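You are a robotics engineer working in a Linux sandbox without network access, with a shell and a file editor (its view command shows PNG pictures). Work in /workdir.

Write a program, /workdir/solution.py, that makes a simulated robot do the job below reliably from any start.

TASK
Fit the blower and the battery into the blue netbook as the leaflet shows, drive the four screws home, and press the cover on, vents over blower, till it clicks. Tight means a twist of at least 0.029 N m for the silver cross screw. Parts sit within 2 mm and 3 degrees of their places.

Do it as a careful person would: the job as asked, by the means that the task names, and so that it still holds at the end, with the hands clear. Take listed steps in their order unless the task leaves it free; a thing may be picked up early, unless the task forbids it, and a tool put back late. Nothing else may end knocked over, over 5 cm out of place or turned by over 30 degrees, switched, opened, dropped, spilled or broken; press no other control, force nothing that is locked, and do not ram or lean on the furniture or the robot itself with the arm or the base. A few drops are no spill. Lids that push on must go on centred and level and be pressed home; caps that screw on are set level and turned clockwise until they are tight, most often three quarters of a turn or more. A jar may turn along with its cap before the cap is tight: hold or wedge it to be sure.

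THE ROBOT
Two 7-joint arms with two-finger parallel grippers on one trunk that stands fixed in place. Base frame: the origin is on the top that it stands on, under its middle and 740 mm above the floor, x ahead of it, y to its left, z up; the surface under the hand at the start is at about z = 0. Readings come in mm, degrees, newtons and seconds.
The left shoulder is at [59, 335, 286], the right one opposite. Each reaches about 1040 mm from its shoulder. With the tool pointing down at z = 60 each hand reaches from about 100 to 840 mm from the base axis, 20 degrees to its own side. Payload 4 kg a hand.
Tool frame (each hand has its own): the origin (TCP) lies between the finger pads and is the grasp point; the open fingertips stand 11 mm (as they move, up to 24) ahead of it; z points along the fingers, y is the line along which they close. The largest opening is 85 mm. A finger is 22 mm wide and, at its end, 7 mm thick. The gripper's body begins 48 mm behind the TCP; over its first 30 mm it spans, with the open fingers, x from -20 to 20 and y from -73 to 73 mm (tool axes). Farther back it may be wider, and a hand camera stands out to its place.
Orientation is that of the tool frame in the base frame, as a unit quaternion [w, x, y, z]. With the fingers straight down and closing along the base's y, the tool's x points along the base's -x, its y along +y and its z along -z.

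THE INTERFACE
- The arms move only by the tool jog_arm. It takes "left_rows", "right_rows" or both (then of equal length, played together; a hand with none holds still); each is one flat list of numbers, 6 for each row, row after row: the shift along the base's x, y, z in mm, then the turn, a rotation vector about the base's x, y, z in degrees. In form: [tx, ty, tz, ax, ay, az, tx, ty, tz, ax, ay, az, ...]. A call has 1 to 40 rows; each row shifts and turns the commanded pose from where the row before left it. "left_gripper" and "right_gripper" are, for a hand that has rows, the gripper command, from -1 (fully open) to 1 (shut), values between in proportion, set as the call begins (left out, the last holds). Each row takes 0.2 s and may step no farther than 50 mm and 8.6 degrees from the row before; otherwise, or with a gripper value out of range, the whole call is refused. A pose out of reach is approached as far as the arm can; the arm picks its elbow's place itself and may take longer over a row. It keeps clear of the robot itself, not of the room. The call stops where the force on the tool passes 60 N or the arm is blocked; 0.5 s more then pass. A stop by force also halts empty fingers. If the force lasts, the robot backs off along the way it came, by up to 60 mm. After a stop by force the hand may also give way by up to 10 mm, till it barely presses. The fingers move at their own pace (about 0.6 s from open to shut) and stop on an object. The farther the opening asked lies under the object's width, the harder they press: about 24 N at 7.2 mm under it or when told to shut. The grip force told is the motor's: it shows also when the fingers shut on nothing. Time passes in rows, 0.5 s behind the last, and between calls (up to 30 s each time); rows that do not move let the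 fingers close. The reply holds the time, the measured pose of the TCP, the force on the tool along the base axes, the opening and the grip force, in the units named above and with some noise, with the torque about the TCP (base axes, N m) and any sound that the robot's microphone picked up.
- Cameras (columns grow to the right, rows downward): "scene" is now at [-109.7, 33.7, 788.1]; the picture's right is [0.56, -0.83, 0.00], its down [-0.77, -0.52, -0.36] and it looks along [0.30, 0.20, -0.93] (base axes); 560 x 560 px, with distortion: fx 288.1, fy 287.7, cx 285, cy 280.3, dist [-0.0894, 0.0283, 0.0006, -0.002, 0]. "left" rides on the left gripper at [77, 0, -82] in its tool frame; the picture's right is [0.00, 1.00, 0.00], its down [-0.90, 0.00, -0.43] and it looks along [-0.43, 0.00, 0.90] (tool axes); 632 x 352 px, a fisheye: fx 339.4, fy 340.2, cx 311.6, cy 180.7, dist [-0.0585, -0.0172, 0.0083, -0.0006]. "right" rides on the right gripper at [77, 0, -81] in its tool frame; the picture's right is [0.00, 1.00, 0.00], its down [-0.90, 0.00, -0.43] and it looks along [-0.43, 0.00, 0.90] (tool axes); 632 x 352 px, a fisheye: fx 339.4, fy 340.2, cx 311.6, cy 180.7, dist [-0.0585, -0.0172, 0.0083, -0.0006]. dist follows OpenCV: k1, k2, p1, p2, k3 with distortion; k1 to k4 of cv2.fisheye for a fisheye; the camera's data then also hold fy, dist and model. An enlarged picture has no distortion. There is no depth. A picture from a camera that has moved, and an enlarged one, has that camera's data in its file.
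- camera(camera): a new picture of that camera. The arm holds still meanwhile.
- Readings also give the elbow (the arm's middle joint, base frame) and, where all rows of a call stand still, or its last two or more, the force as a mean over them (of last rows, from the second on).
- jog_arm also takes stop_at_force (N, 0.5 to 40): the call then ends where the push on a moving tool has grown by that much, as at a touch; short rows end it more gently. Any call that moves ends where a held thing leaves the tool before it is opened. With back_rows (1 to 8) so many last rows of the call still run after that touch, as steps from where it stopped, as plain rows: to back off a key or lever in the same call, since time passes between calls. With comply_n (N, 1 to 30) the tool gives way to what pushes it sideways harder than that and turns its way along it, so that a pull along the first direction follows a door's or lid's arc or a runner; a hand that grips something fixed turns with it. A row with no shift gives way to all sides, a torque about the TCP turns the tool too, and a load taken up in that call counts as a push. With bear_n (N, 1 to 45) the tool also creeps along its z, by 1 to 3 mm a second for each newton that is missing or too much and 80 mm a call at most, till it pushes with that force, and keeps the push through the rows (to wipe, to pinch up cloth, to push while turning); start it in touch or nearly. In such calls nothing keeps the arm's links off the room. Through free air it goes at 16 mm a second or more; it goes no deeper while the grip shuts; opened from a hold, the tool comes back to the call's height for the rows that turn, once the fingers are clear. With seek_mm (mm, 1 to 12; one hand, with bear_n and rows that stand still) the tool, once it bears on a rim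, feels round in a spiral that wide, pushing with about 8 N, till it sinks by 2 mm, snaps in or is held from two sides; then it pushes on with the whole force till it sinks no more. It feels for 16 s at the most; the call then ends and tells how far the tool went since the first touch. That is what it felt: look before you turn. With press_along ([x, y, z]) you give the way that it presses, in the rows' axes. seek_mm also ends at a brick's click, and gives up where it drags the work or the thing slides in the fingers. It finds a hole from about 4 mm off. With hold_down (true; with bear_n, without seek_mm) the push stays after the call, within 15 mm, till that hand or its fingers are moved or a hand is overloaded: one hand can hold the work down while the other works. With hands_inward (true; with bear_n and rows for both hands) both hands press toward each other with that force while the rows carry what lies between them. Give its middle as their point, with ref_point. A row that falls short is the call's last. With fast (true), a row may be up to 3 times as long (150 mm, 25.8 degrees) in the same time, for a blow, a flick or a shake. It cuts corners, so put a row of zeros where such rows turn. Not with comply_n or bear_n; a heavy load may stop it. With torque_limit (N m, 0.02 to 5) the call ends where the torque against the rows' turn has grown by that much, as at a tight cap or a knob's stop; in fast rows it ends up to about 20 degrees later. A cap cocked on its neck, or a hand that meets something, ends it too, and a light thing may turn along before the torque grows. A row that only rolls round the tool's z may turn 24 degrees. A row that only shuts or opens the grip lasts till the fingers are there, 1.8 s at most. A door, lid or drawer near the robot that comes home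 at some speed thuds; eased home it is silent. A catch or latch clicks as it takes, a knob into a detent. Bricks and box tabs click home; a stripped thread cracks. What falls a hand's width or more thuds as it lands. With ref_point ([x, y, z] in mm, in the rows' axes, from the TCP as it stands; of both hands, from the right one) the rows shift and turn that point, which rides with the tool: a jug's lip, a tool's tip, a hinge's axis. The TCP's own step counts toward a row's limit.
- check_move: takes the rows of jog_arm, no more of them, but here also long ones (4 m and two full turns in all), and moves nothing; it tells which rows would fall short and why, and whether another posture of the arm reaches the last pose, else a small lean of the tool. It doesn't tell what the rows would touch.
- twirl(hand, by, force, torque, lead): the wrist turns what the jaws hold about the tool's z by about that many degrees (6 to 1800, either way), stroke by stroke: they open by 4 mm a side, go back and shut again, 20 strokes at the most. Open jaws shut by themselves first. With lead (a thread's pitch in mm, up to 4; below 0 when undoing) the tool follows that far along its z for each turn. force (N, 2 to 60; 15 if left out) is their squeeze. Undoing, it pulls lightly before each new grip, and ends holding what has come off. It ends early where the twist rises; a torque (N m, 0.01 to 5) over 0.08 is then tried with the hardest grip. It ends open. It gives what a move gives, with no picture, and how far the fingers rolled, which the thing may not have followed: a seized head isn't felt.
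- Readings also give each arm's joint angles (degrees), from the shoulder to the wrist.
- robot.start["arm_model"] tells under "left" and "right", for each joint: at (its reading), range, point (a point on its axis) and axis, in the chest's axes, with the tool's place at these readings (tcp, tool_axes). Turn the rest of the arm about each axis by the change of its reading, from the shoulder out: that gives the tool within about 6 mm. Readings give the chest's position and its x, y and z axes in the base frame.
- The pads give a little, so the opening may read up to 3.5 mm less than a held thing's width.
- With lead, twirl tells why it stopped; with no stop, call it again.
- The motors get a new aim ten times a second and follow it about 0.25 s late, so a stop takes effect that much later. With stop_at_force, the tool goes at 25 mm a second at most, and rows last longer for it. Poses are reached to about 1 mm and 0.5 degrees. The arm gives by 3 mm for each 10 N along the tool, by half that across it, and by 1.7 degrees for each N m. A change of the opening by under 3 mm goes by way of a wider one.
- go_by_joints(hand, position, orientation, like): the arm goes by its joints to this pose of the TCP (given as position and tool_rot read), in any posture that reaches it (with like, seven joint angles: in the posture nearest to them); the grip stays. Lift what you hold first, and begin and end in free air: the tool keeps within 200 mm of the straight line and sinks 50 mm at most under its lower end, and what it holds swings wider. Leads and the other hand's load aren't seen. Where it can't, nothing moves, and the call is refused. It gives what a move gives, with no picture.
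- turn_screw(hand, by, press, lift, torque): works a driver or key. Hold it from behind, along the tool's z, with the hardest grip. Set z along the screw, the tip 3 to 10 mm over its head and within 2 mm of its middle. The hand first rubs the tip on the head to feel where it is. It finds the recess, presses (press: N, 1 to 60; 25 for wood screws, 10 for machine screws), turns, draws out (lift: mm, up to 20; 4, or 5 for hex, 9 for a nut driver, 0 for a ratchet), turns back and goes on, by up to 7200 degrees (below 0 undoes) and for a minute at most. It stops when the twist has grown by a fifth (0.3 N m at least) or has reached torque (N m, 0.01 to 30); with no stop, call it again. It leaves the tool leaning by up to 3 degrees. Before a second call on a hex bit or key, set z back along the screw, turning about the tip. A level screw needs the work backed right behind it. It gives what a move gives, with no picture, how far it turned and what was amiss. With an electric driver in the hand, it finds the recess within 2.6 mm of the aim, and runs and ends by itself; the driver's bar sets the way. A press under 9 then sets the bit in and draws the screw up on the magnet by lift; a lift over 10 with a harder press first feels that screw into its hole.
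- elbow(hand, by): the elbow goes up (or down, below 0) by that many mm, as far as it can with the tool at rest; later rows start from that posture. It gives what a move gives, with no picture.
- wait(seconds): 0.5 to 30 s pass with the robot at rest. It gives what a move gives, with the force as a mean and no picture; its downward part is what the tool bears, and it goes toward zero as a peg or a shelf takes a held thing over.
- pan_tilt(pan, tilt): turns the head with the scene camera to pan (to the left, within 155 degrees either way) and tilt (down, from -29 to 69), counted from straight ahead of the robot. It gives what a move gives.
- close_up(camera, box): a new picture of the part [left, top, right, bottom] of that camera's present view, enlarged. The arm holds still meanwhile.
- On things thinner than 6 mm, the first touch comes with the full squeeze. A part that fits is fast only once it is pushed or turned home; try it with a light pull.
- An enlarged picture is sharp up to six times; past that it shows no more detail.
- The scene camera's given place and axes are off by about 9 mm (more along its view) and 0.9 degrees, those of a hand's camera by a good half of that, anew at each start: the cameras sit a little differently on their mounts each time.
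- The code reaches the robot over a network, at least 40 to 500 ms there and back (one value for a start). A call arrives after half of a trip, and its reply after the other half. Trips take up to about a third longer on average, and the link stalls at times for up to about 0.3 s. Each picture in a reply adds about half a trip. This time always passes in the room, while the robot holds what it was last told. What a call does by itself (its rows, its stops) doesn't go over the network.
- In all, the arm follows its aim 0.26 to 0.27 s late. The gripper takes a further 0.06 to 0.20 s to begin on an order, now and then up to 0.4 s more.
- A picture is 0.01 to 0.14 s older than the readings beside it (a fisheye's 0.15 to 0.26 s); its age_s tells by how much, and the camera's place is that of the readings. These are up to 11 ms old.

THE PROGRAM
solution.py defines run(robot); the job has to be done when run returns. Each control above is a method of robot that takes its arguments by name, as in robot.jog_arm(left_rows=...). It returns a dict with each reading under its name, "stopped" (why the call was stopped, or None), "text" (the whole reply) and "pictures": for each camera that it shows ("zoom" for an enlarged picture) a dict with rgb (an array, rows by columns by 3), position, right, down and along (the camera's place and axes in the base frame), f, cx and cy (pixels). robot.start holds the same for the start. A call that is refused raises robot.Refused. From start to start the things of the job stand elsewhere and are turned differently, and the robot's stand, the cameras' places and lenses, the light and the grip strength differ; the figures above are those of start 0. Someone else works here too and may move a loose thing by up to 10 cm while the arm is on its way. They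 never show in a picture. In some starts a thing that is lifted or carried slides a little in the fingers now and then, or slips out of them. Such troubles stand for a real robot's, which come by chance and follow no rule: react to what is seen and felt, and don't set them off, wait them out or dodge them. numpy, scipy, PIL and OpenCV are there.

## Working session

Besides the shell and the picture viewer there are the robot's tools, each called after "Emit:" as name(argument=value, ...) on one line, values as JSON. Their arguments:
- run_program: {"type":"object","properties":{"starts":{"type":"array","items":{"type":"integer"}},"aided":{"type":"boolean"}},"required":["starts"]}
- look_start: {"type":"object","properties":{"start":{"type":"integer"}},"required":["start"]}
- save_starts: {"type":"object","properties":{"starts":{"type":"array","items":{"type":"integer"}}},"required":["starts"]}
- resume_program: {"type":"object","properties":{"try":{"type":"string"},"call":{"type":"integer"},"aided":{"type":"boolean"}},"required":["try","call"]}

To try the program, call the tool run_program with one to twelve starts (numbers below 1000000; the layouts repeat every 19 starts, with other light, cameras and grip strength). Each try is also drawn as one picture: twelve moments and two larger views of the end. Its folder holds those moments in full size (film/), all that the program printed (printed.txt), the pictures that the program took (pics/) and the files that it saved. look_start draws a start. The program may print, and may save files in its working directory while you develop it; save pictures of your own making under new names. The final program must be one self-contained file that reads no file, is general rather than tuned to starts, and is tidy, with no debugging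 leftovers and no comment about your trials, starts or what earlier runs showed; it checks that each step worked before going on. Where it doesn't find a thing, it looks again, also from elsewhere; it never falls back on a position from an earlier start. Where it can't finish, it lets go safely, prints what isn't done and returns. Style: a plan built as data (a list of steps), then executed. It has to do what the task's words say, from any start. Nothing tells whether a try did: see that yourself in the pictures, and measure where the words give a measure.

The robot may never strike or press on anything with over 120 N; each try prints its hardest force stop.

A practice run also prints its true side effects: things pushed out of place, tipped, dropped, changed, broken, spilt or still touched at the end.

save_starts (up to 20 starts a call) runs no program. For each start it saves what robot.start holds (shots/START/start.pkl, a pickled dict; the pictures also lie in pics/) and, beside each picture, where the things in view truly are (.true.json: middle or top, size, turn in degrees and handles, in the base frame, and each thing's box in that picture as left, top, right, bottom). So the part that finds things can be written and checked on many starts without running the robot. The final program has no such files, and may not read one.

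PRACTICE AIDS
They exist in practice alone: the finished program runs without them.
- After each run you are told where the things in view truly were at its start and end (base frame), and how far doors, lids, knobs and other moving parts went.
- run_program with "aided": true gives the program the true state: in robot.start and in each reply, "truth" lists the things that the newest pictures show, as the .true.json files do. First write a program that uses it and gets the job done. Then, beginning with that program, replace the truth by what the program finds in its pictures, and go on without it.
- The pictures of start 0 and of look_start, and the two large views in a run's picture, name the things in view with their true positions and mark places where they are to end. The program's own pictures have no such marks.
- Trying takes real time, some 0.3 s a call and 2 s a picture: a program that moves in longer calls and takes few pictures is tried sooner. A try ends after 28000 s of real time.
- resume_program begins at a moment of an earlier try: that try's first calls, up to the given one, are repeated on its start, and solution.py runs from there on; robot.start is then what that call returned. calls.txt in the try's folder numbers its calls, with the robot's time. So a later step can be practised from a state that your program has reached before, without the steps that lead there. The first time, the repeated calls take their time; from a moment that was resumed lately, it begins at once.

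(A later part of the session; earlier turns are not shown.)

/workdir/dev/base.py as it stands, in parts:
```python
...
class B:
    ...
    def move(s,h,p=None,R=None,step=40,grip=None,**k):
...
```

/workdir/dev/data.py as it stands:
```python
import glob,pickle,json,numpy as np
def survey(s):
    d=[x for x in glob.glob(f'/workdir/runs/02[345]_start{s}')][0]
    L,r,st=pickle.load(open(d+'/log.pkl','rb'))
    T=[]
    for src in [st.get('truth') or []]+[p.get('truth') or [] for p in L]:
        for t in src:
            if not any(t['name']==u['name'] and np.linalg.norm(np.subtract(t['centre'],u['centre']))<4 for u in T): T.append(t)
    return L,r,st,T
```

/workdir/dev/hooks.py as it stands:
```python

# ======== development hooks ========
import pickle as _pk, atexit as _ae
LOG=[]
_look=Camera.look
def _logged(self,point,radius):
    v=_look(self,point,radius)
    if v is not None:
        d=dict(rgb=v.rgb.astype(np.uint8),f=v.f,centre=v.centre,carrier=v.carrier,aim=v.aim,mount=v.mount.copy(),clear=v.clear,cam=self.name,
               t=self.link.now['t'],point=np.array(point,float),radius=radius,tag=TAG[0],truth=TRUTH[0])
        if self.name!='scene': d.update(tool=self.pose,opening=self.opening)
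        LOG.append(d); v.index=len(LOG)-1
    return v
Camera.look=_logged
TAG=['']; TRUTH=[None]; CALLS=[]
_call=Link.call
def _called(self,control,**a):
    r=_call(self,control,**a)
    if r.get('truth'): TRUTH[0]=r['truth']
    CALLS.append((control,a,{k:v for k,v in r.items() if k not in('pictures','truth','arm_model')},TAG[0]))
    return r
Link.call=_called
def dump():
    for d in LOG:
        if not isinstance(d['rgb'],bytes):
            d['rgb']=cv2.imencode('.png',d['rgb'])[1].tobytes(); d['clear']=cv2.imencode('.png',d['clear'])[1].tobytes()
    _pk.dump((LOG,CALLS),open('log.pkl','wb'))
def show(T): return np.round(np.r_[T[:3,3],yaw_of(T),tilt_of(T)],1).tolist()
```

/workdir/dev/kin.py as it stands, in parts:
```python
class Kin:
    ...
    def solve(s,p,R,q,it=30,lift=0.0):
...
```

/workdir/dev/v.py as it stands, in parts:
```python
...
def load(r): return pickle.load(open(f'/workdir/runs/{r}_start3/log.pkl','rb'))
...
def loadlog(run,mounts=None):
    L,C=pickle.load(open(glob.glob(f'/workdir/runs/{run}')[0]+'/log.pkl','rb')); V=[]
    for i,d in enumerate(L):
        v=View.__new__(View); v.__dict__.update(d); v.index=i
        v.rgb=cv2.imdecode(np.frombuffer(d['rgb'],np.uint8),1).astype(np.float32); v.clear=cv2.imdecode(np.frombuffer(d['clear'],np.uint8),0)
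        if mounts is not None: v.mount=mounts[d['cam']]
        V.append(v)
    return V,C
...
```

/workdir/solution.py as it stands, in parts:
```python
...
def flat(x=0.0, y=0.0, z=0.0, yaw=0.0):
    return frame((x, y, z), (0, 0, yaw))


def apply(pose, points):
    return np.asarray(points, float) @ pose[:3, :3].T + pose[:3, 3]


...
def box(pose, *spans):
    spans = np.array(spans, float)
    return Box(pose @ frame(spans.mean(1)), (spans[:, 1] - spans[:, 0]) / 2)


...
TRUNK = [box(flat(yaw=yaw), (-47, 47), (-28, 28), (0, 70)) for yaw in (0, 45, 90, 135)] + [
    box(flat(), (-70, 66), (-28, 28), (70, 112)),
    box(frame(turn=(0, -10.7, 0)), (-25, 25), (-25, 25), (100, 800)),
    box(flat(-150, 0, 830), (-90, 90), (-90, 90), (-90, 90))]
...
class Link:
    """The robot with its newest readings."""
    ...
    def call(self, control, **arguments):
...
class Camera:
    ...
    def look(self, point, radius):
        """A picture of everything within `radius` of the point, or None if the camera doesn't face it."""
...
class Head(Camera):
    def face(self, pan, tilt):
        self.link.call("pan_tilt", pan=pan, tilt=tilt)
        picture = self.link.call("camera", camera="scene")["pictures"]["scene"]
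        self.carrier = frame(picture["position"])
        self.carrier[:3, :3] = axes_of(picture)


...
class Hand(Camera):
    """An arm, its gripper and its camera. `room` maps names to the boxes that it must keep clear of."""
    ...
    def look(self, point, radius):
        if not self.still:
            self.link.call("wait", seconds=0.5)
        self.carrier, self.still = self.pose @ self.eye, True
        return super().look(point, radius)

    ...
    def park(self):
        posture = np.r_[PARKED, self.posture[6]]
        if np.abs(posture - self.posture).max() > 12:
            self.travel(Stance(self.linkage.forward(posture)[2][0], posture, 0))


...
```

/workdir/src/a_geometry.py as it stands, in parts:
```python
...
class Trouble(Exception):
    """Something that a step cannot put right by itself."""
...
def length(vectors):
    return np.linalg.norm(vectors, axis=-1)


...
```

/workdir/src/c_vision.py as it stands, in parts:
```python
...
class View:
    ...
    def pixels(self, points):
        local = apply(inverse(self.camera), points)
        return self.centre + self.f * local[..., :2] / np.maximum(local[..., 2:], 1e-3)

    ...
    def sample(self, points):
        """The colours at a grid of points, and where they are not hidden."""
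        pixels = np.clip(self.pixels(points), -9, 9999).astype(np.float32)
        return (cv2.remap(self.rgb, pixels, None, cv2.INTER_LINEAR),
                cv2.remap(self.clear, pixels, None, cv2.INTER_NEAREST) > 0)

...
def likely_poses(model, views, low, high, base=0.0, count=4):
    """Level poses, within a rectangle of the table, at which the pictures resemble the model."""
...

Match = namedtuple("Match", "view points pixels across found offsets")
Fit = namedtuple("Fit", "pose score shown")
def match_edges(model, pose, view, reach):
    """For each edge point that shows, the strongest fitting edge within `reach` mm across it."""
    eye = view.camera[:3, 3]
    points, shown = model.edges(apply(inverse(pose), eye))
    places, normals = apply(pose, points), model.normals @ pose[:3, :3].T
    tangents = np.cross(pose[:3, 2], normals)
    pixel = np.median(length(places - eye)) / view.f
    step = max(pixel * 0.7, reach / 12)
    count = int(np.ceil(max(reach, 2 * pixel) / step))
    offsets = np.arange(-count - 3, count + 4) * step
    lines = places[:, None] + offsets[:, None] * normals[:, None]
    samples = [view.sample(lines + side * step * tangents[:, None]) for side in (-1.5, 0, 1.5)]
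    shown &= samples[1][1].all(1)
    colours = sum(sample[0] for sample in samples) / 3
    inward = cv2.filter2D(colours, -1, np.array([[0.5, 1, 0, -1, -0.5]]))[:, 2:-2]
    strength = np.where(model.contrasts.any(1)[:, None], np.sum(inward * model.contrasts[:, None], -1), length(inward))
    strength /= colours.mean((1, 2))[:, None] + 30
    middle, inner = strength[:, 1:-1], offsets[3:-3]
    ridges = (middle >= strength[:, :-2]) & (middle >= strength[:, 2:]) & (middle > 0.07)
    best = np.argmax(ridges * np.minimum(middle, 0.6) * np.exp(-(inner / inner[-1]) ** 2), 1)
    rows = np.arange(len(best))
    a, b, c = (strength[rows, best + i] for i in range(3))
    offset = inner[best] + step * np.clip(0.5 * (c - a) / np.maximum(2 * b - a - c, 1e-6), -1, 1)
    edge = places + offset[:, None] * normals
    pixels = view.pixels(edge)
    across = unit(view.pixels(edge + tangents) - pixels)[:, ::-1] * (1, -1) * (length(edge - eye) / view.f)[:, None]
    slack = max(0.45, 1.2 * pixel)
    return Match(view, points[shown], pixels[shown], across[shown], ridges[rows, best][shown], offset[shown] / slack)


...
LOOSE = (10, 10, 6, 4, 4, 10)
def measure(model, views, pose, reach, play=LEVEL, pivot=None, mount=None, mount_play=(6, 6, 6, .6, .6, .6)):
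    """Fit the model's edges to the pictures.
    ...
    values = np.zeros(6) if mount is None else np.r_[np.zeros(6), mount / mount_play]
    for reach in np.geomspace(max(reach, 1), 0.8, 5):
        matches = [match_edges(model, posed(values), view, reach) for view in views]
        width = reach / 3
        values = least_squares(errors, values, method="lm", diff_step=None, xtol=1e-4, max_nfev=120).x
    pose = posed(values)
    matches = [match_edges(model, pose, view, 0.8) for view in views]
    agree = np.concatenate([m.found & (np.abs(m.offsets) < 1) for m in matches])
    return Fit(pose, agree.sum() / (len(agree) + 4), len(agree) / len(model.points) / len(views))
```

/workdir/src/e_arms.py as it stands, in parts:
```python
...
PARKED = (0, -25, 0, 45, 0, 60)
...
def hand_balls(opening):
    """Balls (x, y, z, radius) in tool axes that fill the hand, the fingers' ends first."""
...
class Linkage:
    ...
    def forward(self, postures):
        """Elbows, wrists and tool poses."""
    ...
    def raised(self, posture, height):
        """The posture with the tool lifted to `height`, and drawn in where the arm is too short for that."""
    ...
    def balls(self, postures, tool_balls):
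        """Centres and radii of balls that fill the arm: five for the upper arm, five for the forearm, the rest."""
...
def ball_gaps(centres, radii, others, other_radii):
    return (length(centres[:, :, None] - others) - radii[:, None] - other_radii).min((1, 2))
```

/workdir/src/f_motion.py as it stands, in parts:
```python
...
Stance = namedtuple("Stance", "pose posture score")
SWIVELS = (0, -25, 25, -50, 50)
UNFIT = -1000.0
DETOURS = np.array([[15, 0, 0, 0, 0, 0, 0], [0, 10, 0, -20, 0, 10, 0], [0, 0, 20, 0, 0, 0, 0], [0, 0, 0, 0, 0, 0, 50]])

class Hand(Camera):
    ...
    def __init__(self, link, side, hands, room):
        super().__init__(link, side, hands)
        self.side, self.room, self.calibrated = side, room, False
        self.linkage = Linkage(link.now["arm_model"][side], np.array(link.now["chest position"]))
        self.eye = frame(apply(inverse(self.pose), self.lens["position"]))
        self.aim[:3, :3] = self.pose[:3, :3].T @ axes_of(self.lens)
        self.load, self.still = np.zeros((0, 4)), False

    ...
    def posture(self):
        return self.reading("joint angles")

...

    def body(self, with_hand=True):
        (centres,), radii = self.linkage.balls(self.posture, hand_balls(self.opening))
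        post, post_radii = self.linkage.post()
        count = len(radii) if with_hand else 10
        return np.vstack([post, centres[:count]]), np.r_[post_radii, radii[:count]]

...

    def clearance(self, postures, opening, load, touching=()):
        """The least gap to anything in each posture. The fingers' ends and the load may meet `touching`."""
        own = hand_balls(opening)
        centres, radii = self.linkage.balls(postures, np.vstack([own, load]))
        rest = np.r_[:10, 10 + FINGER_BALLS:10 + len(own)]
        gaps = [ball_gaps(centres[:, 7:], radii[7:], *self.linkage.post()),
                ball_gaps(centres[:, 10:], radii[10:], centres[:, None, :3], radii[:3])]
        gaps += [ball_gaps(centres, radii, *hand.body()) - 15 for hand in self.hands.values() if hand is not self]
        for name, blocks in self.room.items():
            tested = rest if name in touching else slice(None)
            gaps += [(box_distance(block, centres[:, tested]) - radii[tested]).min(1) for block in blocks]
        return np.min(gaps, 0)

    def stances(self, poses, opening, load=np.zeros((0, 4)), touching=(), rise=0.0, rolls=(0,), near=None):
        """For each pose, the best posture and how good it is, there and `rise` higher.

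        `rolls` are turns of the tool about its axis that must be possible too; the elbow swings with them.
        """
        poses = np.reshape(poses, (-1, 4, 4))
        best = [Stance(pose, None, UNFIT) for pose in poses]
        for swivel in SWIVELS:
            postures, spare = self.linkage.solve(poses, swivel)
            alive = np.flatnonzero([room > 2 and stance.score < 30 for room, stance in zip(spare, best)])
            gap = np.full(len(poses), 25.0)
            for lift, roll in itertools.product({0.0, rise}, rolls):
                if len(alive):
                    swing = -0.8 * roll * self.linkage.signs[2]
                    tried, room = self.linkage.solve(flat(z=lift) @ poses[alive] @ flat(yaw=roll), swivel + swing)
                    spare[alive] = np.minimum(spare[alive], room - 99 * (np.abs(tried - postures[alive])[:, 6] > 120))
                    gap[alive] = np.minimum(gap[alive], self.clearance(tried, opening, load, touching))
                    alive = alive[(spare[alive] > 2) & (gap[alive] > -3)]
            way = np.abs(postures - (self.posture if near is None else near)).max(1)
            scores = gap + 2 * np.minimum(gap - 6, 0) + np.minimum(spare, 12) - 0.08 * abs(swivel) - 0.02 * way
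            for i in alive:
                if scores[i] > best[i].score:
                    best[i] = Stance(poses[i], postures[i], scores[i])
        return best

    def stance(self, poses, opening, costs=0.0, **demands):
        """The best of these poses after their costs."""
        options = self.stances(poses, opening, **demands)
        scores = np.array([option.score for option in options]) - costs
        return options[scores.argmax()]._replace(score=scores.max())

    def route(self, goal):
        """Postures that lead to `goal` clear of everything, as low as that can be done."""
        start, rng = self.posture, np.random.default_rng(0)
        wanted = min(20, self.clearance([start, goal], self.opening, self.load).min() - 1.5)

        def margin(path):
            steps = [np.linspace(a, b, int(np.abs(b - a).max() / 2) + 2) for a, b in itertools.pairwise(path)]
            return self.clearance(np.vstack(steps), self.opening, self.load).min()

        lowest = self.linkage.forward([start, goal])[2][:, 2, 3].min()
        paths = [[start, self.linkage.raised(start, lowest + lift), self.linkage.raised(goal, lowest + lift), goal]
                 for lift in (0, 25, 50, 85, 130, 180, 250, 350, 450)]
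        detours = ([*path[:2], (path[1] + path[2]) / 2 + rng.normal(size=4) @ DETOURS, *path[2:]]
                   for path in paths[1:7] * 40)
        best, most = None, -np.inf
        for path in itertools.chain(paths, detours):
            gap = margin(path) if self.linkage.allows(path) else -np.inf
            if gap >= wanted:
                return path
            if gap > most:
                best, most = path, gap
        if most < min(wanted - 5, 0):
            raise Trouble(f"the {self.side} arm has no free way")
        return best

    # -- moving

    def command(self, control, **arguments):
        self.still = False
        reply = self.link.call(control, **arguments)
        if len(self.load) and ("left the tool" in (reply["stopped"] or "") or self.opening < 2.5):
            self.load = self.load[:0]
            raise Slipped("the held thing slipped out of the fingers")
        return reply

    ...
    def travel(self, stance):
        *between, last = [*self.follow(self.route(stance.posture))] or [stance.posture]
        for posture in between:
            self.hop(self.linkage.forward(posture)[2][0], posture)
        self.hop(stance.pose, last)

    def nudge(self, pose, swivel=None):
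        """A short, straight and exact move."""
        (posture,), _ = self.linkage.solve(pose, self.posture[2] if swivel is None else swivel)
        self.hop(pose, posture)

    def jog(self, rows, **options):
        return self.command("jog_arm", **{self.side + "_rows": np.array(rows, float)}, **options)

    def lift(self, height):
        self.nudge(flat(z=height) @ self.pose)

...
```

```bash
cd /workdir; python3 - <<'E'
s=open('src/c_vision.py').read()
s=s.replace('''Match = namedtuple("Match", "view points pixels across found offsets")''','''Match = namedtuple("Match", "view shown points pixels across found offsets")''')
s=s.replace('''    slack = max(0.45, 1.2 * pixel)
    return Match(view, points[shown], pixels[shown], across[shown], ridges[rows, best][shown], offset[shown] / slack)''',
'''    slack = max(0.45, 1.2 * pixel)
    return Match(view, shown, points[shown], pixels[shown], across[shown] * 0.45 / slack,
                 ridges[rows, best][shown], offset[shown] / slack)''')
s=s.replace('''    return Fit(pose, agree.sum() / (len(agree) + 4), len(agree) / len(model.points) / len(views))''',
'''    return Fit(pose, agree.sum() / (len(agree) + 4), np.any([m.shown for m in matches], 0).mean())


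def search(model, views, low, high, base, play=LOOSE):
    """The best fit of the model within a rectangle of the table, or None if there is no good one."""
    fits = []
    for pose in likely_poses(model, views, low, high, base):
        showing = [view for view in views if view.sample(apply(pose, model.points)[None])[1].mean() > 0.1]
        if showing:
            fits.append(measure(model, showing, pose, 2 + model.radius / 16, play))
    return max((fit for fit in fits if convincing(fit)), key=lambda fit: fit.score * min(fit.shown, 0.6), default=None)


def convincing(fit):
    return fit.score > 0.55 and fit.shown > 0.2''')
open('src/c_vision.py','w').write(s)
E
cat > dev/x2.py <<'E'

def run(robot):
    link=Link(robot); hands={}; room={'table':[box(flat(),(-2000,2000),(-2000,2000),(-100,0))],'trunk':TRUNK}
    for s in('left','right'): hands[s]=Hand(link,s,hands,room)
    head=Head(link,'scene',hands); TRUTH[0]=robot.start['truth']
    try:
        link.call('jog_arm',left_rows=[0,0,40,0,0,0]*4,right_rows=[0,0,40,0,0,0]*4)
        for h in hands.values(): h.park()
        head.face(0,69)
        TAG[0]='wide'
        for y in(-620,0,620): head.look((330,y,0),400)
        TAG[0]='tile'
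        for y in range(-560,841,280):
            for x in(85,365): head.look((x,y,0),150)
        print(link.now['t'],len(LOG))
    finally: dump()
E
cat > build.sh <<'E'
#!/bin/sh
cd /workdir; cat src/[a-y]_*.py "$@" > solution.py; python3 -m py_compile solution.py
E
chmod +x build.sh; ./build.sh dev/hooks.py dev/x2.py
```

```text
(no output)
```

Emit:
run_program(starts=[19,20,21,22,23,24,25,26,27,28], aided=true)

```text
start 19: the program ran to its end; ended at 15 s after 22 calls; force stops 0; side effects: none; picture: runs/027_start19/film.png
truly, at the start (base frame, mm): netbook blower middle [326.0, -134.0, 4.0], turned -74.0 degrees; flat netbook battery middle [306.0, -5.0, 17.0], turned 3.0 degrees; silver cross screw middle [131.0, 125.0, 6.0], turned 73.0 degrees; silver cross screw middle [77.0, -204.0, 6.0], turned -126.0 degrees; silver cross screw middle [241.0, -81.0, 6.0], turned 109.0 degrees; silver cross screw middle [116.0, -67.0, 6.0], turned 140.0 degrees; blue netbook cover middle [177.0, 556.0, 23.0], turned 115.0 degrees; green cross screwdriver middle [488.0, -17.0, 70.0], turned -120.0 degrees; battery rest middle [306.0, -12.0, 6.0], turned 3.0 degrees; screwdriver foot middle [487.0, -17.0, 20.0], turned -120.0 degrees; leaflet middle [579.0, 266.0, 133.0], turned -91.0 degrees; blue netbook middle [285.0, 200.0, 13.0], turned -90.0 degrees; screw rail middle [200.0, -135.0, 9.0], turned -90.0 degrees
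truly, at the end (base frame, mm): netbook blower middle [326.0, -134.0, 4.0], turned -74.0 degrees; flat netbook battery middle [306.0, -5.0, 17.0], turned 3.0 degrees; blue netbook cover middle [177.0, 556.0, 23.0], turned 115.0 degrees
11.2 15

start 20: the program ran to its end; ended at 14 s after 21 calls; force stops 0; side effects: none; picture: runs/027_start20/film.png
truly, at the start (base frame, mm): netbook blower middle [60.0, 217.0, 4.0], turned 99.0 degrees; flat netbook battery middle [290.0, 42.0, 17.0], turned 0.0 degrees; silver cross screw middle [288.0, -37.0, 6.0], turned -179.0 degrees; silver cross screw middle [372.0, -118.0, 6.0], turned 37.0 degrees; silver cross screw middle [431.0, -67.0, 6.0], turned 158.0 degrees; silver cross screw middle [293.0, -134.0, 6.0], turned -13.0 degrees; blue netbook cover middle [225.0, 583.0, 23.0], turned 99.0 degrees; green cross screwdriver middle [357.0, -46.0, 70.0], turned -91.0 degrees; screwdriver foot middle [356.0, -46.0, 20.0], turned -91.0 degrees; battery rest middle [290.0, 35.0, 6.0], turned 0.0 degrees; leaflet middle [550.0, 171.0, 133.0], turned -88.0 degrees; screw rail middle [200.0, -85.0, 9.0], turned -90.0 degrees; blue netbook middle [285.0, 250.0, 13.0], turned -90.0 degrees; new case fan middle [220.0, -250.0, 5.0], turned -90.0 degrees
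truly, at the end (base frame, mm): netbook blower middle [60.0, 217.0, 4.0], turned 99.0 degrees; flat netbook battery middle [290.0, 42.0, 17.0], turned 0.0 degrees; silver cross screw middle [288.0, -37.0, 6.0], turned -179.0 degrees; silver cross screw middle [372.0, -118.0, 6.0], turned 37.0 degrees; silver cross screw middle [431.0, -67.0, 6.0], turned 158.0 degrees; silver cross screw middle [293.0, -134.0, 6.0], turned -13.0 degrees; blue netbook cover middle [225.0, 583.0, 23.0], turned 99.0 degrees
10.6 15

start 21: the program ran to its end; ended at 21 s after 22 calls; force stops 0; side effects: none; picture: runs/027_start21/film.png
truly, at the start (base frame, mm): netbook blower middle [225.0, -68.0, 4.0], turned -92.0 degrees; flat netbook battery middle [222.0, 41.0, 17.0], turned -8.0 degrees; silver cross screw middle [93.0, 152.0, 6.0], turned -7.0 degrees; silver cross screw middle [-1.0, 182.0, 6.0], turned 128.0 degrees; silver cross screw middle [91.0, 190.0, 6.0], turned 1.0 degrees; silver cross screw middle [387.0, 0.0, 6.0], turned 149.0 degrees; blue netbook cover middle [198.0, 558.0, 23.0], turned -4.0 degrees; green cross screwdriver middle [333.0, -89.0, 70.0], turned -85.0 degrees; screwdriver foot middle [332.0, -89.0, 20.0], turned -85.0 degrees; cover rest middle [238.0, 555.0, 10.0], turned 68.0 degrees; battery rest middle [221.0, 35.0, 6.0], turned -8.0 degrees; leaflet middle [499.0, 293.0, 133.0], turned -93.0 degrees; screw rail middle [150.0, -85.0, 9.0], turned -90.0 degrees; blue netbook middle [235.0, 250.0, 13.0], turned -90.0 degrees
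truly, at the end (base frame, mm): netbook blower middle [225.0, -68.0, 4.0], turned -92.0 degrees; flat netbook battery middle [222.0, 41.0, 17.0], turned -8.0 degrees; silver cross screw middle [93.0, 152.0, 6.0], turned -7.0 degrees; silver cross screw middle [91.0, 190.0, 6.0], turned 1.0 degrees; silver cross screw middle [387.0, 0.0, 6.0], turned 149.0 degrees; blue netbook cover middle [198.0, 558.0, 23.0], turned -4.0 degrees
12.4 15

start 22: the program ran to its end; ended at 18 s after 23 calls; force stops 0; side effects: none; picture: runs/027_start22/film.png
truly, at the start (base frame, mm): netbook blower middle [315.0, -371.0, 4.0], turned 19.0 degrees; flat netbook battery middle [242.0, -154.0, 17.0], turned -2.0 degrees; silver cross screw middle [78.0, -205.0, 6.0], turned -175.0 degrees; silver cross screw middle [100.0, -46.0, 6.0], turned 157.0 degrees; silver cross screw middle [10.0, -190.0, 6.0], turned 178.0 degrees; silver cross screw middle [206.0, -261.0, 6.0], turned 149.0 degrees; blue netbook cover middle [371.0, 415.0, 23.0], turned 71.0 degrees; leaflet middle [521.0, 10.0, 133.0], turned -80.0 degrees; green cross screwdriver middle [322.0, -265.0, 70.0], turned -113.0 degrees; blue netbook middle [235.0, 50.0, 13.0], turned -90.0 degrees; screwdriver foot middle [322.0, -265.0, 20.0], turned -113.0 degrees; battery rest middle [242.0, -161.0, 6.0], turned -2.0 degrees; screw rail middle [150.0, -285.0, 9.0], turned -90.0 degrees; new case fan middle [170.0, -450.0, 5.0], turned -90.0 degrees
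truly, at the end (base frame, mm): netbook blower middle [315.0, -371.0, 4.0], turned 19.0 degrees; flat netbook battery middle [242.0, -154.0, 17.0], turned -2.0 degrees; silver cross screw middle [206.0, -261.0, 6.0], turned 149.0 degrees; blue netbook cover middle [371.0, 415.0, 23.0], turned 71.0 degrees
14.7 15

start 23: the program ran to its end; ended at 13 s after 22 calls; force stops 0; side effects: none; picture: runs/027_start23/film.png
truly, at the start (base frame, mm): netbook blower middle [253.0, -38.0, 4.0], turned -118.0 degrees; flat netbook battery middle [253.0, 126.0, 17.0], turned 2.0 degrees; silver cross screw middle [100.0, -38.0, 6.0], turned 155.0 degrees; silver cross screw middle [241.0, -38.0, 14.0], turned 20.0 degrees; silver cross screw middle [245.0, 34.0, 6.0], turned 67.0 degrees; blue netbook cover middle [169.0, 724.0, 22.0], turned 150.0 degrees; green cross screwdriver middle [348.0, 27.0, 70.0], turned -92.0 degrees; screwdriver foot middle [347.0, 27.0, 20.0], turned -92.0 degrees; battery rest middle [253.0, 119.0, 6.0], turned 2.0 degrees; leaflet middle [532.0, 298.0, 133.0], turned -88.0 degrees; screw rail middle [150.0, 15.0, 9.0], turned -90.0 degrees; new case fan middle [170.0, -150.0, 5.0], turned -90.0 degrees; blue netbook middle [235.0, 350.0, 13.0], turned -90.0 degrees; cover rest middle [120.0, 673.0, 10.0], turned 87.0 degrees; leaflet middle [429.0, -350.0, 133.0], turned -90.0 degrees
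truly, at the end (base frame, mm): netbook blower middle [253.0, -38.0, 4.0], turned -118.0 degrees; flat netbook battery middle [253.0, 126.0, 17.0], turned 2.0 degrees; blue netbook cover middle [169.0, 724.0, 22.0], turned 150.0 degrees
10.6 15

start 24: the program ran to its end; ended at 13 s after 22 calls; force stops 0; side effects: none; picture: runs/027_start24/film.png
truly, at the start (base frame, mm): netbook blower middle [249.0, -165.0, 4.0], turned -70.0 degrees; flat netbook battery middle [240.0, -58.0, 17.0], turned 0.0 degrees; silver cross screw middle [29.0, 121.0, 6.0], turned 33.0 degrees; silver cross screw middle [79.0, -38.0, 6.0], turned 59.0 degrees; silver cross screw middle [193.0, -169.0, 6.0], turned 29.0 degrees; silver cross screw middle [229.0, -154.0, 14.0], turned 153.0 degrees; blue netbook cover middle [216.0, 556.0, 21.0], turned 10.0 degrees; green cross screwdriver middle [362.0, -186.0, 70.0], turned -65.0 degrees; battery rest middle [240.0, -65.0, 6.0], turned 0.0 degrees; leaflet middle [521.0, 226.0, 133.0], turned -88.0 degrees; screwdriver foot middle [361.0, -187.0, 20.0], turned -65.0 degrees; blue netbook middle [235.0, 150.0, 13.0], turned -90.0 degrees; screw rail middle [150.0, -185.0, 9.0], turned -90.0 degrees; cover rest middle [190.0, 508.0, 10.0], turned 99.0 degrees
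truly, at the end (base frame, mm): netbook blower middle [249.0, -165.0, 4.0], turned -70.0 degrees; flat netbook battery middle [240.0, -58.0, 17.0], turned 0.0 degrees; blue netbook cover middle [216.0, 556.0, 21.0], turned 10.0 degrees
11.3 15

start 25: the program ran to its end; ended at 21 s after 21 calls; force stops 0; side effects: none; picture: runs/027_start25/film.png
truly, at the start (base frame, mm): netbook blower middle [243.0, -72.0, 4.0], turned -146.0 degrees; flat netbook battery middle [250.0, 78.0, 17.0], turned 0.0 degrees; silver cross screw middle [72.0, 105.0, 6.0], turned -47.0 degrees; silver cross screw middle [64.0, -89.0, 6.0], turned 179.0 degrees; silver cross screw middle [89.0, -116.0, 6.0], turned -48.0 degrees; silver cross screw middle [65.0, 218.0, 6.0], turned 98.0 degrees; blue netbook cover middle [105.0, 659.0, 22.0], turned 15.0 degrees; green cross screwdriver middle [336.0, -53.0, 70.0], turned -87.0 degrees; screwdriver foot middle [335.0, -53.0, 20.0], turned -87.0 degrees; battery rest middle [250.0, 71.0, 6.0], turned 0.0 degrees; leaflet middle [512.0, 262.0, 133.0], turned -91.0 degrees; screw rail middle [150.0, -35.0, 9.0], turned -90.0 degrees; blue netbook middle [235.0, 300.0, 13.0], turned -90.0 degrees; cover rest middle [125.0, 582.0, 10.0], turned 116.0 degrees; new case fan middle [170.0, -200.0, 5.0], turned -90.0 degrees
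truly, at the end (base frame, mm): netbook blower middle [243.0, -72.0, 4.0], turned -146.0 degrees; flat netbook battery middle [250.0, 78.0, 17.0], turned 0.0 degrees; blue netbook cover middle [105.0, 659.0, 22.0], turned 15.0 degrees
11.3 15

start 26: the program ran to its end; ended at 18 s after 22 calls; force stops 0; side effects: none; picture: runs/027_start26/film.png
truly, at the start (base frame, mm): netbook blower middle [274.0, -62.0, 4.0], turned -69.0 degrees; flat netbook battery middle [292.0, 101.0, 17.0], turned 3.0 degrees; silver cross screw middle [148.0, -191.0, 6.0], turned -155.0 degrees; silver cross screw middle [139.0, 288.0, 6.0], turned 70.0 degrees; silver cross screw middle [157.0, 255.0, 6.0], turned 145.0 degrees; silver cross screw middle [263.0, 37.0, 6.0], turned 92.0 degrees; blue netbook cover middle [150.0, 629.0, 23.0], turned 58.0 degrees; green cross screwdriver middle [382.0, -16.0, 70.0], turned -91.0 degrees; leaflet middle [543.0, 325.0, 133.0], turned -93.0 degrees; screwdriver foot middle [381.0, -16.0, 20.0], turned -91.0 degrees; battery rest middle [292.0, 94.0, 6.0], turned 3.0 degrees; screw rail middle [200.0, -35.0, 9.0], turned -90.0 degrees; new case fan middle [220.0, -200.0, 5.0], turned -90.0 degrees; blue netbook middle [285.0, 300.0, 13.0], turned -90.0 degrees
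truly, at the end (base frame, mm): netbook blower middle [274.0, -62.0, 4.0], turned -69.0 degrees; flat netbook battery middle [292.0, 101.0, 17.0], turned 3.0 degrees; silver cross screw middle [139.0, 288.0, 6.0], turned 70.0 degrees; silver cross screw middle [157.0, 255.0, 6.0], turned 145.0 degrees; silver cross screw middle [263.0, 37.0, 6.0], turned 92.0 degrees; blue netbook cover middle [150.0, 629.0, 23.0], turned 58.0 degrees
12.7 15

start 27: the program ran to its end; ended at 15 s after 22 calls; force stops 0; side effects: none; picture: runs/027_start27/film.png
truly, at the start (base frame, mm): netbook blower middle [319.0, -76.0, 4.0], turned -86.0 degrees; flat netbook battery middle [288.0, 90.0, 17.0], turned -2.0 degrees; silver cross screw middle [419.0, -93.0, 6.0], turned 48.0 degrees; silver cross screw middle [21.0, 171.0, 6.0], turned 132.0 degrees; silver cross screw middle [147.0, 111.0, 6.0], turned -129.0 degrees; blue netbook cover middle [212.0, 687.0, 23.0], turned 86.0 degrees; green cross screwdriver middle [485.0, -5.0, 70.0], turned -120.0 degrees; screwdriver foot middle [484.0, -5.0, 20.0], turned -120.0 degrees; battery rest middle [287.0, 83.0, 6.0], turned -2.0 degrees; leaflet middle [567.0, 350.0, 133.0], turned -101.0 degrees; blue netbook middle [285.0, 300.0, 13.0], turned -90.0 degrees; screw rail middle [200.0, -35.0, 9.0], turned -90.0 degrees
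truly, at the end (base frame, mm): netbook blower middle [319.0, -76.0, 4.0], turned -86.0 degrees; flat netbook battery middle [288.0, 90.0, 17.0], turned -2.0 degrees; silver cross screw middle [419.0, -93.0, 6.0], turned 48.0 degrees; silver cross screw middle [21.0, 171.0, 6.0], turned 132.0 degrees; silver cross screw middle [147.0, 111.0, 6.0], turned -129.0 degrees; blue netbook cover middle [212.0, 687.0, 23.0], turned 86.0 degrees
12.0 15

start 28: the program crashed; ended at 2 s after 1 calls; force stops 0; side effects: none; picture: runs/027_start28/film.png
truly, at the start (base frame, mm): netbook blower middle [332.0, -416.0, 4.0], turned -170.0 degrees; flat netbook battery middle [290.0, -208.0, 17.0], turned 0.0 degrees; silver cross screw middle [293.0, -290.0, 6.0], turned 127.0 degrees; silver cross screw middle [130.0, -159.0, 6.0], turned -174.0 degrees; silver cross screw middle [348.0, -266.0, 6.0], turned -69.0 degrees; silver cross screw middle [219.0, -442.0, 6.0], turned -132.0 degrees; blue netbook cover middle [317.0, 408.0, 22.0], turned -33.0 degrees; green cross screwdriver middle [384.0, -334.0, 70.0], turned -86.0 degrees; leaflet middle [536.0, -69.0, 133.0], turned -92.0 degrees; screwdriver foot middle [383.0, -334.0, 20.0], turned -86.0 degrees; battery rest middle [290.0, -215.0, 6.0], turned 0.0 degrees; blue netbook middle [285.0, 0.0, 13.0], turned -90.0 degrees; screw rail middle [200.0, -335.0, 9.0], turned -90.0 degrees; new case fan middle [220.0, -500.0, 5.0], turned -90.0 degrees; leaflet middle [479.0, -700.0, 133.0], turned -90.0 degrees; mini computer lid middle [265.0, -670.0, 63.0], turned -90.0 degrees
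truly, at the end (base frame, mm): netbook blower middle [332.0, -416.0, 4.0], turned -170.0 degrees; flat netbook battery middle [290.0, -208.0, 17.0], turned 0.0 degrees; silver cross screw middle [293.0, -290.0, 6.0], turned 127.0 degrees; silver cross screw middle [348.0, -266.0, 6.0], turned -69.0 degrees; blue netbook cover middle [317.0, 408.0, 22.0], turned -33.0 degrees; leaflet middle [536.0, -69.0, 133.0], turned -92.0 degrees; green cross screwdriver middle [384.0, -334.0, 70.0], turned -86.0 degrees
Traceback (most recent call last):
  File "solution.py", line 876, in run
    for h in hands.values(): h.park()
                             ~~~~~~^^
  File "solution.py", line 839, in park
    self.travel(Stance(self.linkage.forward(posture)[2][0], posture, 0))
    ~~~~~~~~~~~^^^^^^^^^^^^^^^^^^^^^^^^^^^^^^^^^^^^^^^^^^^^^^^^^^^^^^^^^
  File "solution.py", line 810, in travel
    *between, last = [*self.follow(self.route(stance.posture))] or [stance.posture]
                                   ~~~~~~~~~~^^^^^^^^^^^^^^^^
  File "solution.py", line 783, in route
    raise Trouble(f"the {self.side} arm has no free way")
<run_path>.Trouble: the left arm has no free way
```

```bash
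cd /workdir/dev; python3 - <<'E'
from v import *
from data import survey
for s in range(19):
    L,r,st,T=survey(s); print(s,np.round(st['left_joint angles']),np.round(st['left_position']),np.round(st['right_joint angles']),np.round(st['right_position']))
V,C=loadlog('027_start28')
for c in C: print(c[0],{k:c[2][k] for k in('left_position','left_joint angles','right_position','right_joint angles','stopped')})
E
```

```text
0 [  -7.   21.   29.   92.  -11.   70. -142.] [445. 532. 257.] [ 51.  26.   0.  77.  -0.  77. 130.] [373.  51. 281.]
1 [ -19.   25.   24.   81.  -10.   76. -136.] [454. 600. 278.] [ 47.  38.  -1.  54.   0.  88. 133.] [451.  91. 297.]
2 [ -22.   23.   23.   81.   -9.   77. -134.] [432. 616. 291.] [ 53.  26.   3.  72.  -1.  81. 130.] [372.  59. 306.]
3 [ 23.  28. -20.  80.   9.  74. 137.] [457.  51. 264.] [-51.  40. -92.  95.  40.  88. 136.] [ 439. -320.  295.]
4 [ -11.    5.   25.   95.   -2.   81. -144.] [350. 521. 345.] [ 48.  24.  -0.  82.   0.  73. 132.] [375.  25. 268.]
5 [  17.   21.   55.   86.  -17.   82. -141.] [459. 481. 320.] [ 46.  24.  -2.  82.   1.  75. 132.] [376.  20. 280.]
6 [ -36.   25.    9.   85.   -4.   71. -136.] [416. 641. 255.] [ 49.  27.  -1.  82.   1.  71. 130.] [374.  41. 249.]
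7 [ -18.   22.   24.   86.   -9.   74. -137.] [438. 585. 276.] [ 46.  22.  -0.  85.   0.  72. 133.] [376.   5. 270.]
8 [ -18.   26.   24.   82.  -11.   74. -136.] [456. 598. 267.] [ 46.  38.  -1.  54.   0.  88. 133.] [452.  87. 297.]
9 [ 12.  41. -30.  58.  19.  85. 142.] [575.  83. 271.] [  36.   34.   75.   97.  -34.   76. -134.] [ 480. -410.  242.]
10 [  38.   32.   67.   88.  -30.   80. -148.] [511. 357. 272.] [ 17.  25. -22.  87.  10.  70. 139.] [452. -86. 248.]
11 [-49.  36. -84.  97.  37.  81. 139.] [444. 314. 273.] [ 35.  17. -10.  86.   3.  77. 135.] [374. -44. 312.]
12 [  31.   20.   69.   96.  -19.   78. -138.] [424. 462. 301.] [ 42.  19.  -4.  81.   1.  80. 135.] [376. -19. 322.]
13 [ 47.  24.   2.  89.  -1.  67. 134.] [376.  -1. 241.] [  12.   14.   36.  102.   -9.   66. -152.] [ 422. -443.  257.]
14 [   8.   10.   40.   98.   -7.   75. -147.] [397. 486. 306.] [ 47.  21.   1.  74.  -1.  86. 134.] [376.   7. 347.]
15 [ -24.   15.   19.   83.   -5.   82. -137.] [395. 587. 339.] [ 47.  24.  -0.  84.   0.  73. 133.] [376.  15. 269.]
16 [  33.   16.   68.   96.  -15.   78. -142.] [413. 456. 314.] [ 49.  24.  -1.  72.   0.  84. 131.] [374.  36. 328.]
17 [  10.    9.   32.   91.   -5.   81. -158.] [416. 438. 344.] [ 46.  22.   0.  85.  -0.  73. 134.] [376.   2. 274.]
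18 [ -28.   22.   19.   80.   -7.   80. -133.] [409. 632. 309.] [ 48.  38.   4.  58.  -2.  84. 135.] [452.  83. 279.]
jog_arm {'left_position': [539.3, 75.0, 450.5], 'left_joint angles': [25.1, 39.6, -12.7, 22.6, 9.1, 118.1, 149.4], 'right_position': [409.6, -360.0, 489.1], 'right_joint angles': [119.9, -30.5, 74.9, 67.0, 33.5, 117.2, 149.6], 'stopped': None}
```

```bash
cd /workdir; python3 - <<'E'
s=open('src/f_motion.py').read()
s=s.replace('''    def body(self, with_hand=True):
        (centres,), radii = self.linkage.balls(self.posture, hand_balls(self.opening))
''','''    def body(self, with_hand=True, parked=False):
        (centres,), radii = self.linkage.balls([*PARKED, 0] if parked else self.posture, hand_balls(self.opening))
''')
s=s.replace('''    def clearance(self, postures, opening, load, touching=()):
        """The least gap to anything in each posture. The fingers' ends and the load may meet `touching`."""''',
'''    def clearance(self, postures, opening, load=NO_LOAD, touching=(), alone=False):
        """The least gap to anything in each posture.

        The fingers' ends and the load may meet `touching`. If `alone`, the other arm counts as parked.
        """''')
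s=s.replace('''        gaps += [ball_gaps(centres, radii, *hand.body()) - 15 for hand in self.hands.values() if hand is not self]''',
'''        gaps += [ball_gaps(centres, radii, *hand.body(parked=alone)) - 15
                 for hand in self.hands.values() if hand is not self]''')
s=s.replace("load=np.zeros((0, 4)), touching=(), rise","touching=(), rise")
s=s.replace("self.clearance(tried, opening, load, touching))","self.clearance(tried, opening, NO_LOAD, touching, True))")
s=s.replace("UNFIT = -1000.0\n","UNFIT, NO_LOAD = -1000.0, np.zeros((0, 4))\n")
s=s.replace("self.load, self.still = np.zeros((0, 4)), False","self.load, self.still = NO_LOAD, False")
s=s.replace("self.load = self.load[:0]","self.load = NO_LOAD")
i=s.index("    def route(self, goal):"); j=s.index("    # -- moving")
s=s[:i]+'''    def route(self, goal):
        """Postures that lead to `goal` clear of everything, as low as that can be done."""
        start, rng = self.posture, np.random.default_rng(0)
        ends = self.linkage.forward([start, goal])[2][:, :3, 3]
        end_gaps = self.clearance([start, goal], self.opening, self.load)

        def margin(path):
            """By how much the path keeps the gap that is wanted: 20 mm, less near an end that has less."""
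            steps = np.vstack([np.linspace(a, b, int(np.abs(b - a).max() / 1.5) + 2) for a, b in itertools.pairwise(path)])
            ways = length(self.linkage.forward(steps)[2][:, None, :3, 3] - ends)
            wanted = np.minimum((end_gaps - 2 + 0.15 * ways).min(1), 20)
            gaps = self.clearance(steps, self.opening, self.load)
            return (gaps - wanted).min(), (gaps - np.minimum(wanted, 4)).min()

        paths = [[start, self.linkage.raised(start, height), self.linkage.raised(goal, height), goal]
                 for height in ends[:, 2].min() + (0, 25, 50, 85, 130, 180, 250, 350, 450)]
        detours = ([*path[:2], (path[1] + path[2]) / 2 + rng.normal(size=4) @ DETOURS, *path[2:]]
                   for path in paths[1:7] * 25)
        best, most = None, -np.inf
        for path in filter(self.linkage.allows, itertools.chain(paths, detours)):
            spare, safety = margin(path)
            if spare >= 0:
                return path
            if spare > most and safety > -4:
                best, most = path, spare
        if best is None:
            raise Trouble(f"the {self.side} arm has no free way")
        return best

'''+s[j:]
s=s.replace('''"left the tool" in (reply["stopped"] or "")''','''"left the tool" in reply["text"]''')
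s=s.replace('''    def jog(self, rows''','''    def approach(self, stance, rise):
        """Go to the place `rise` above the stance."""
        above = flat(z=rise) @ stance.pose
        self.travel(Stance(above, self.linkage.solve(above, stance.posture[2])[0][0], stance.score))

    def settle(self, pose, within=0.3):
        """Move to a pose close by, and aim off by what is missed till it is reached."""
        aim = pose.copy()
        for _ in range(4):
            self.nudge(aim)
            miss = (pose - self.pose)[:3, 3]
            if length(miss * (1, 1, 0.5)) < within:
                return
            aim[:3, 3] += np.clip(miss, -1, 1)

    def jog(self, rows''')
s=s.replace('''    def nudge(self, pose, swivel=None):
        """A short, straight and exact move."""
        (posture,), _ = self.linkage.solve(pose, self.posture[2] if swivel is None else swivel)
''','''    def nudge(self, pose):
        """A short and straight move that leaves the elbow where it is."""
        (posture,), _ = self.linkage.solve(pose, self.posture[2])
''')
open('src/f_motion.py','w').write(s)
s=open('dev/x2.py').read()
s=s.replace('''        link.call('jog_arm',left_rows=[0,0,40,0,0,0]*4,right_rows=[0,0,40,0,0,0]*4)
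''','''        for h in hands.values(): h.lift(70)
''')
open('dev/x2.py','w').write(s)
E
./build.sh dev/hooks.py dev/x2.py
```

```text
(no output)
```

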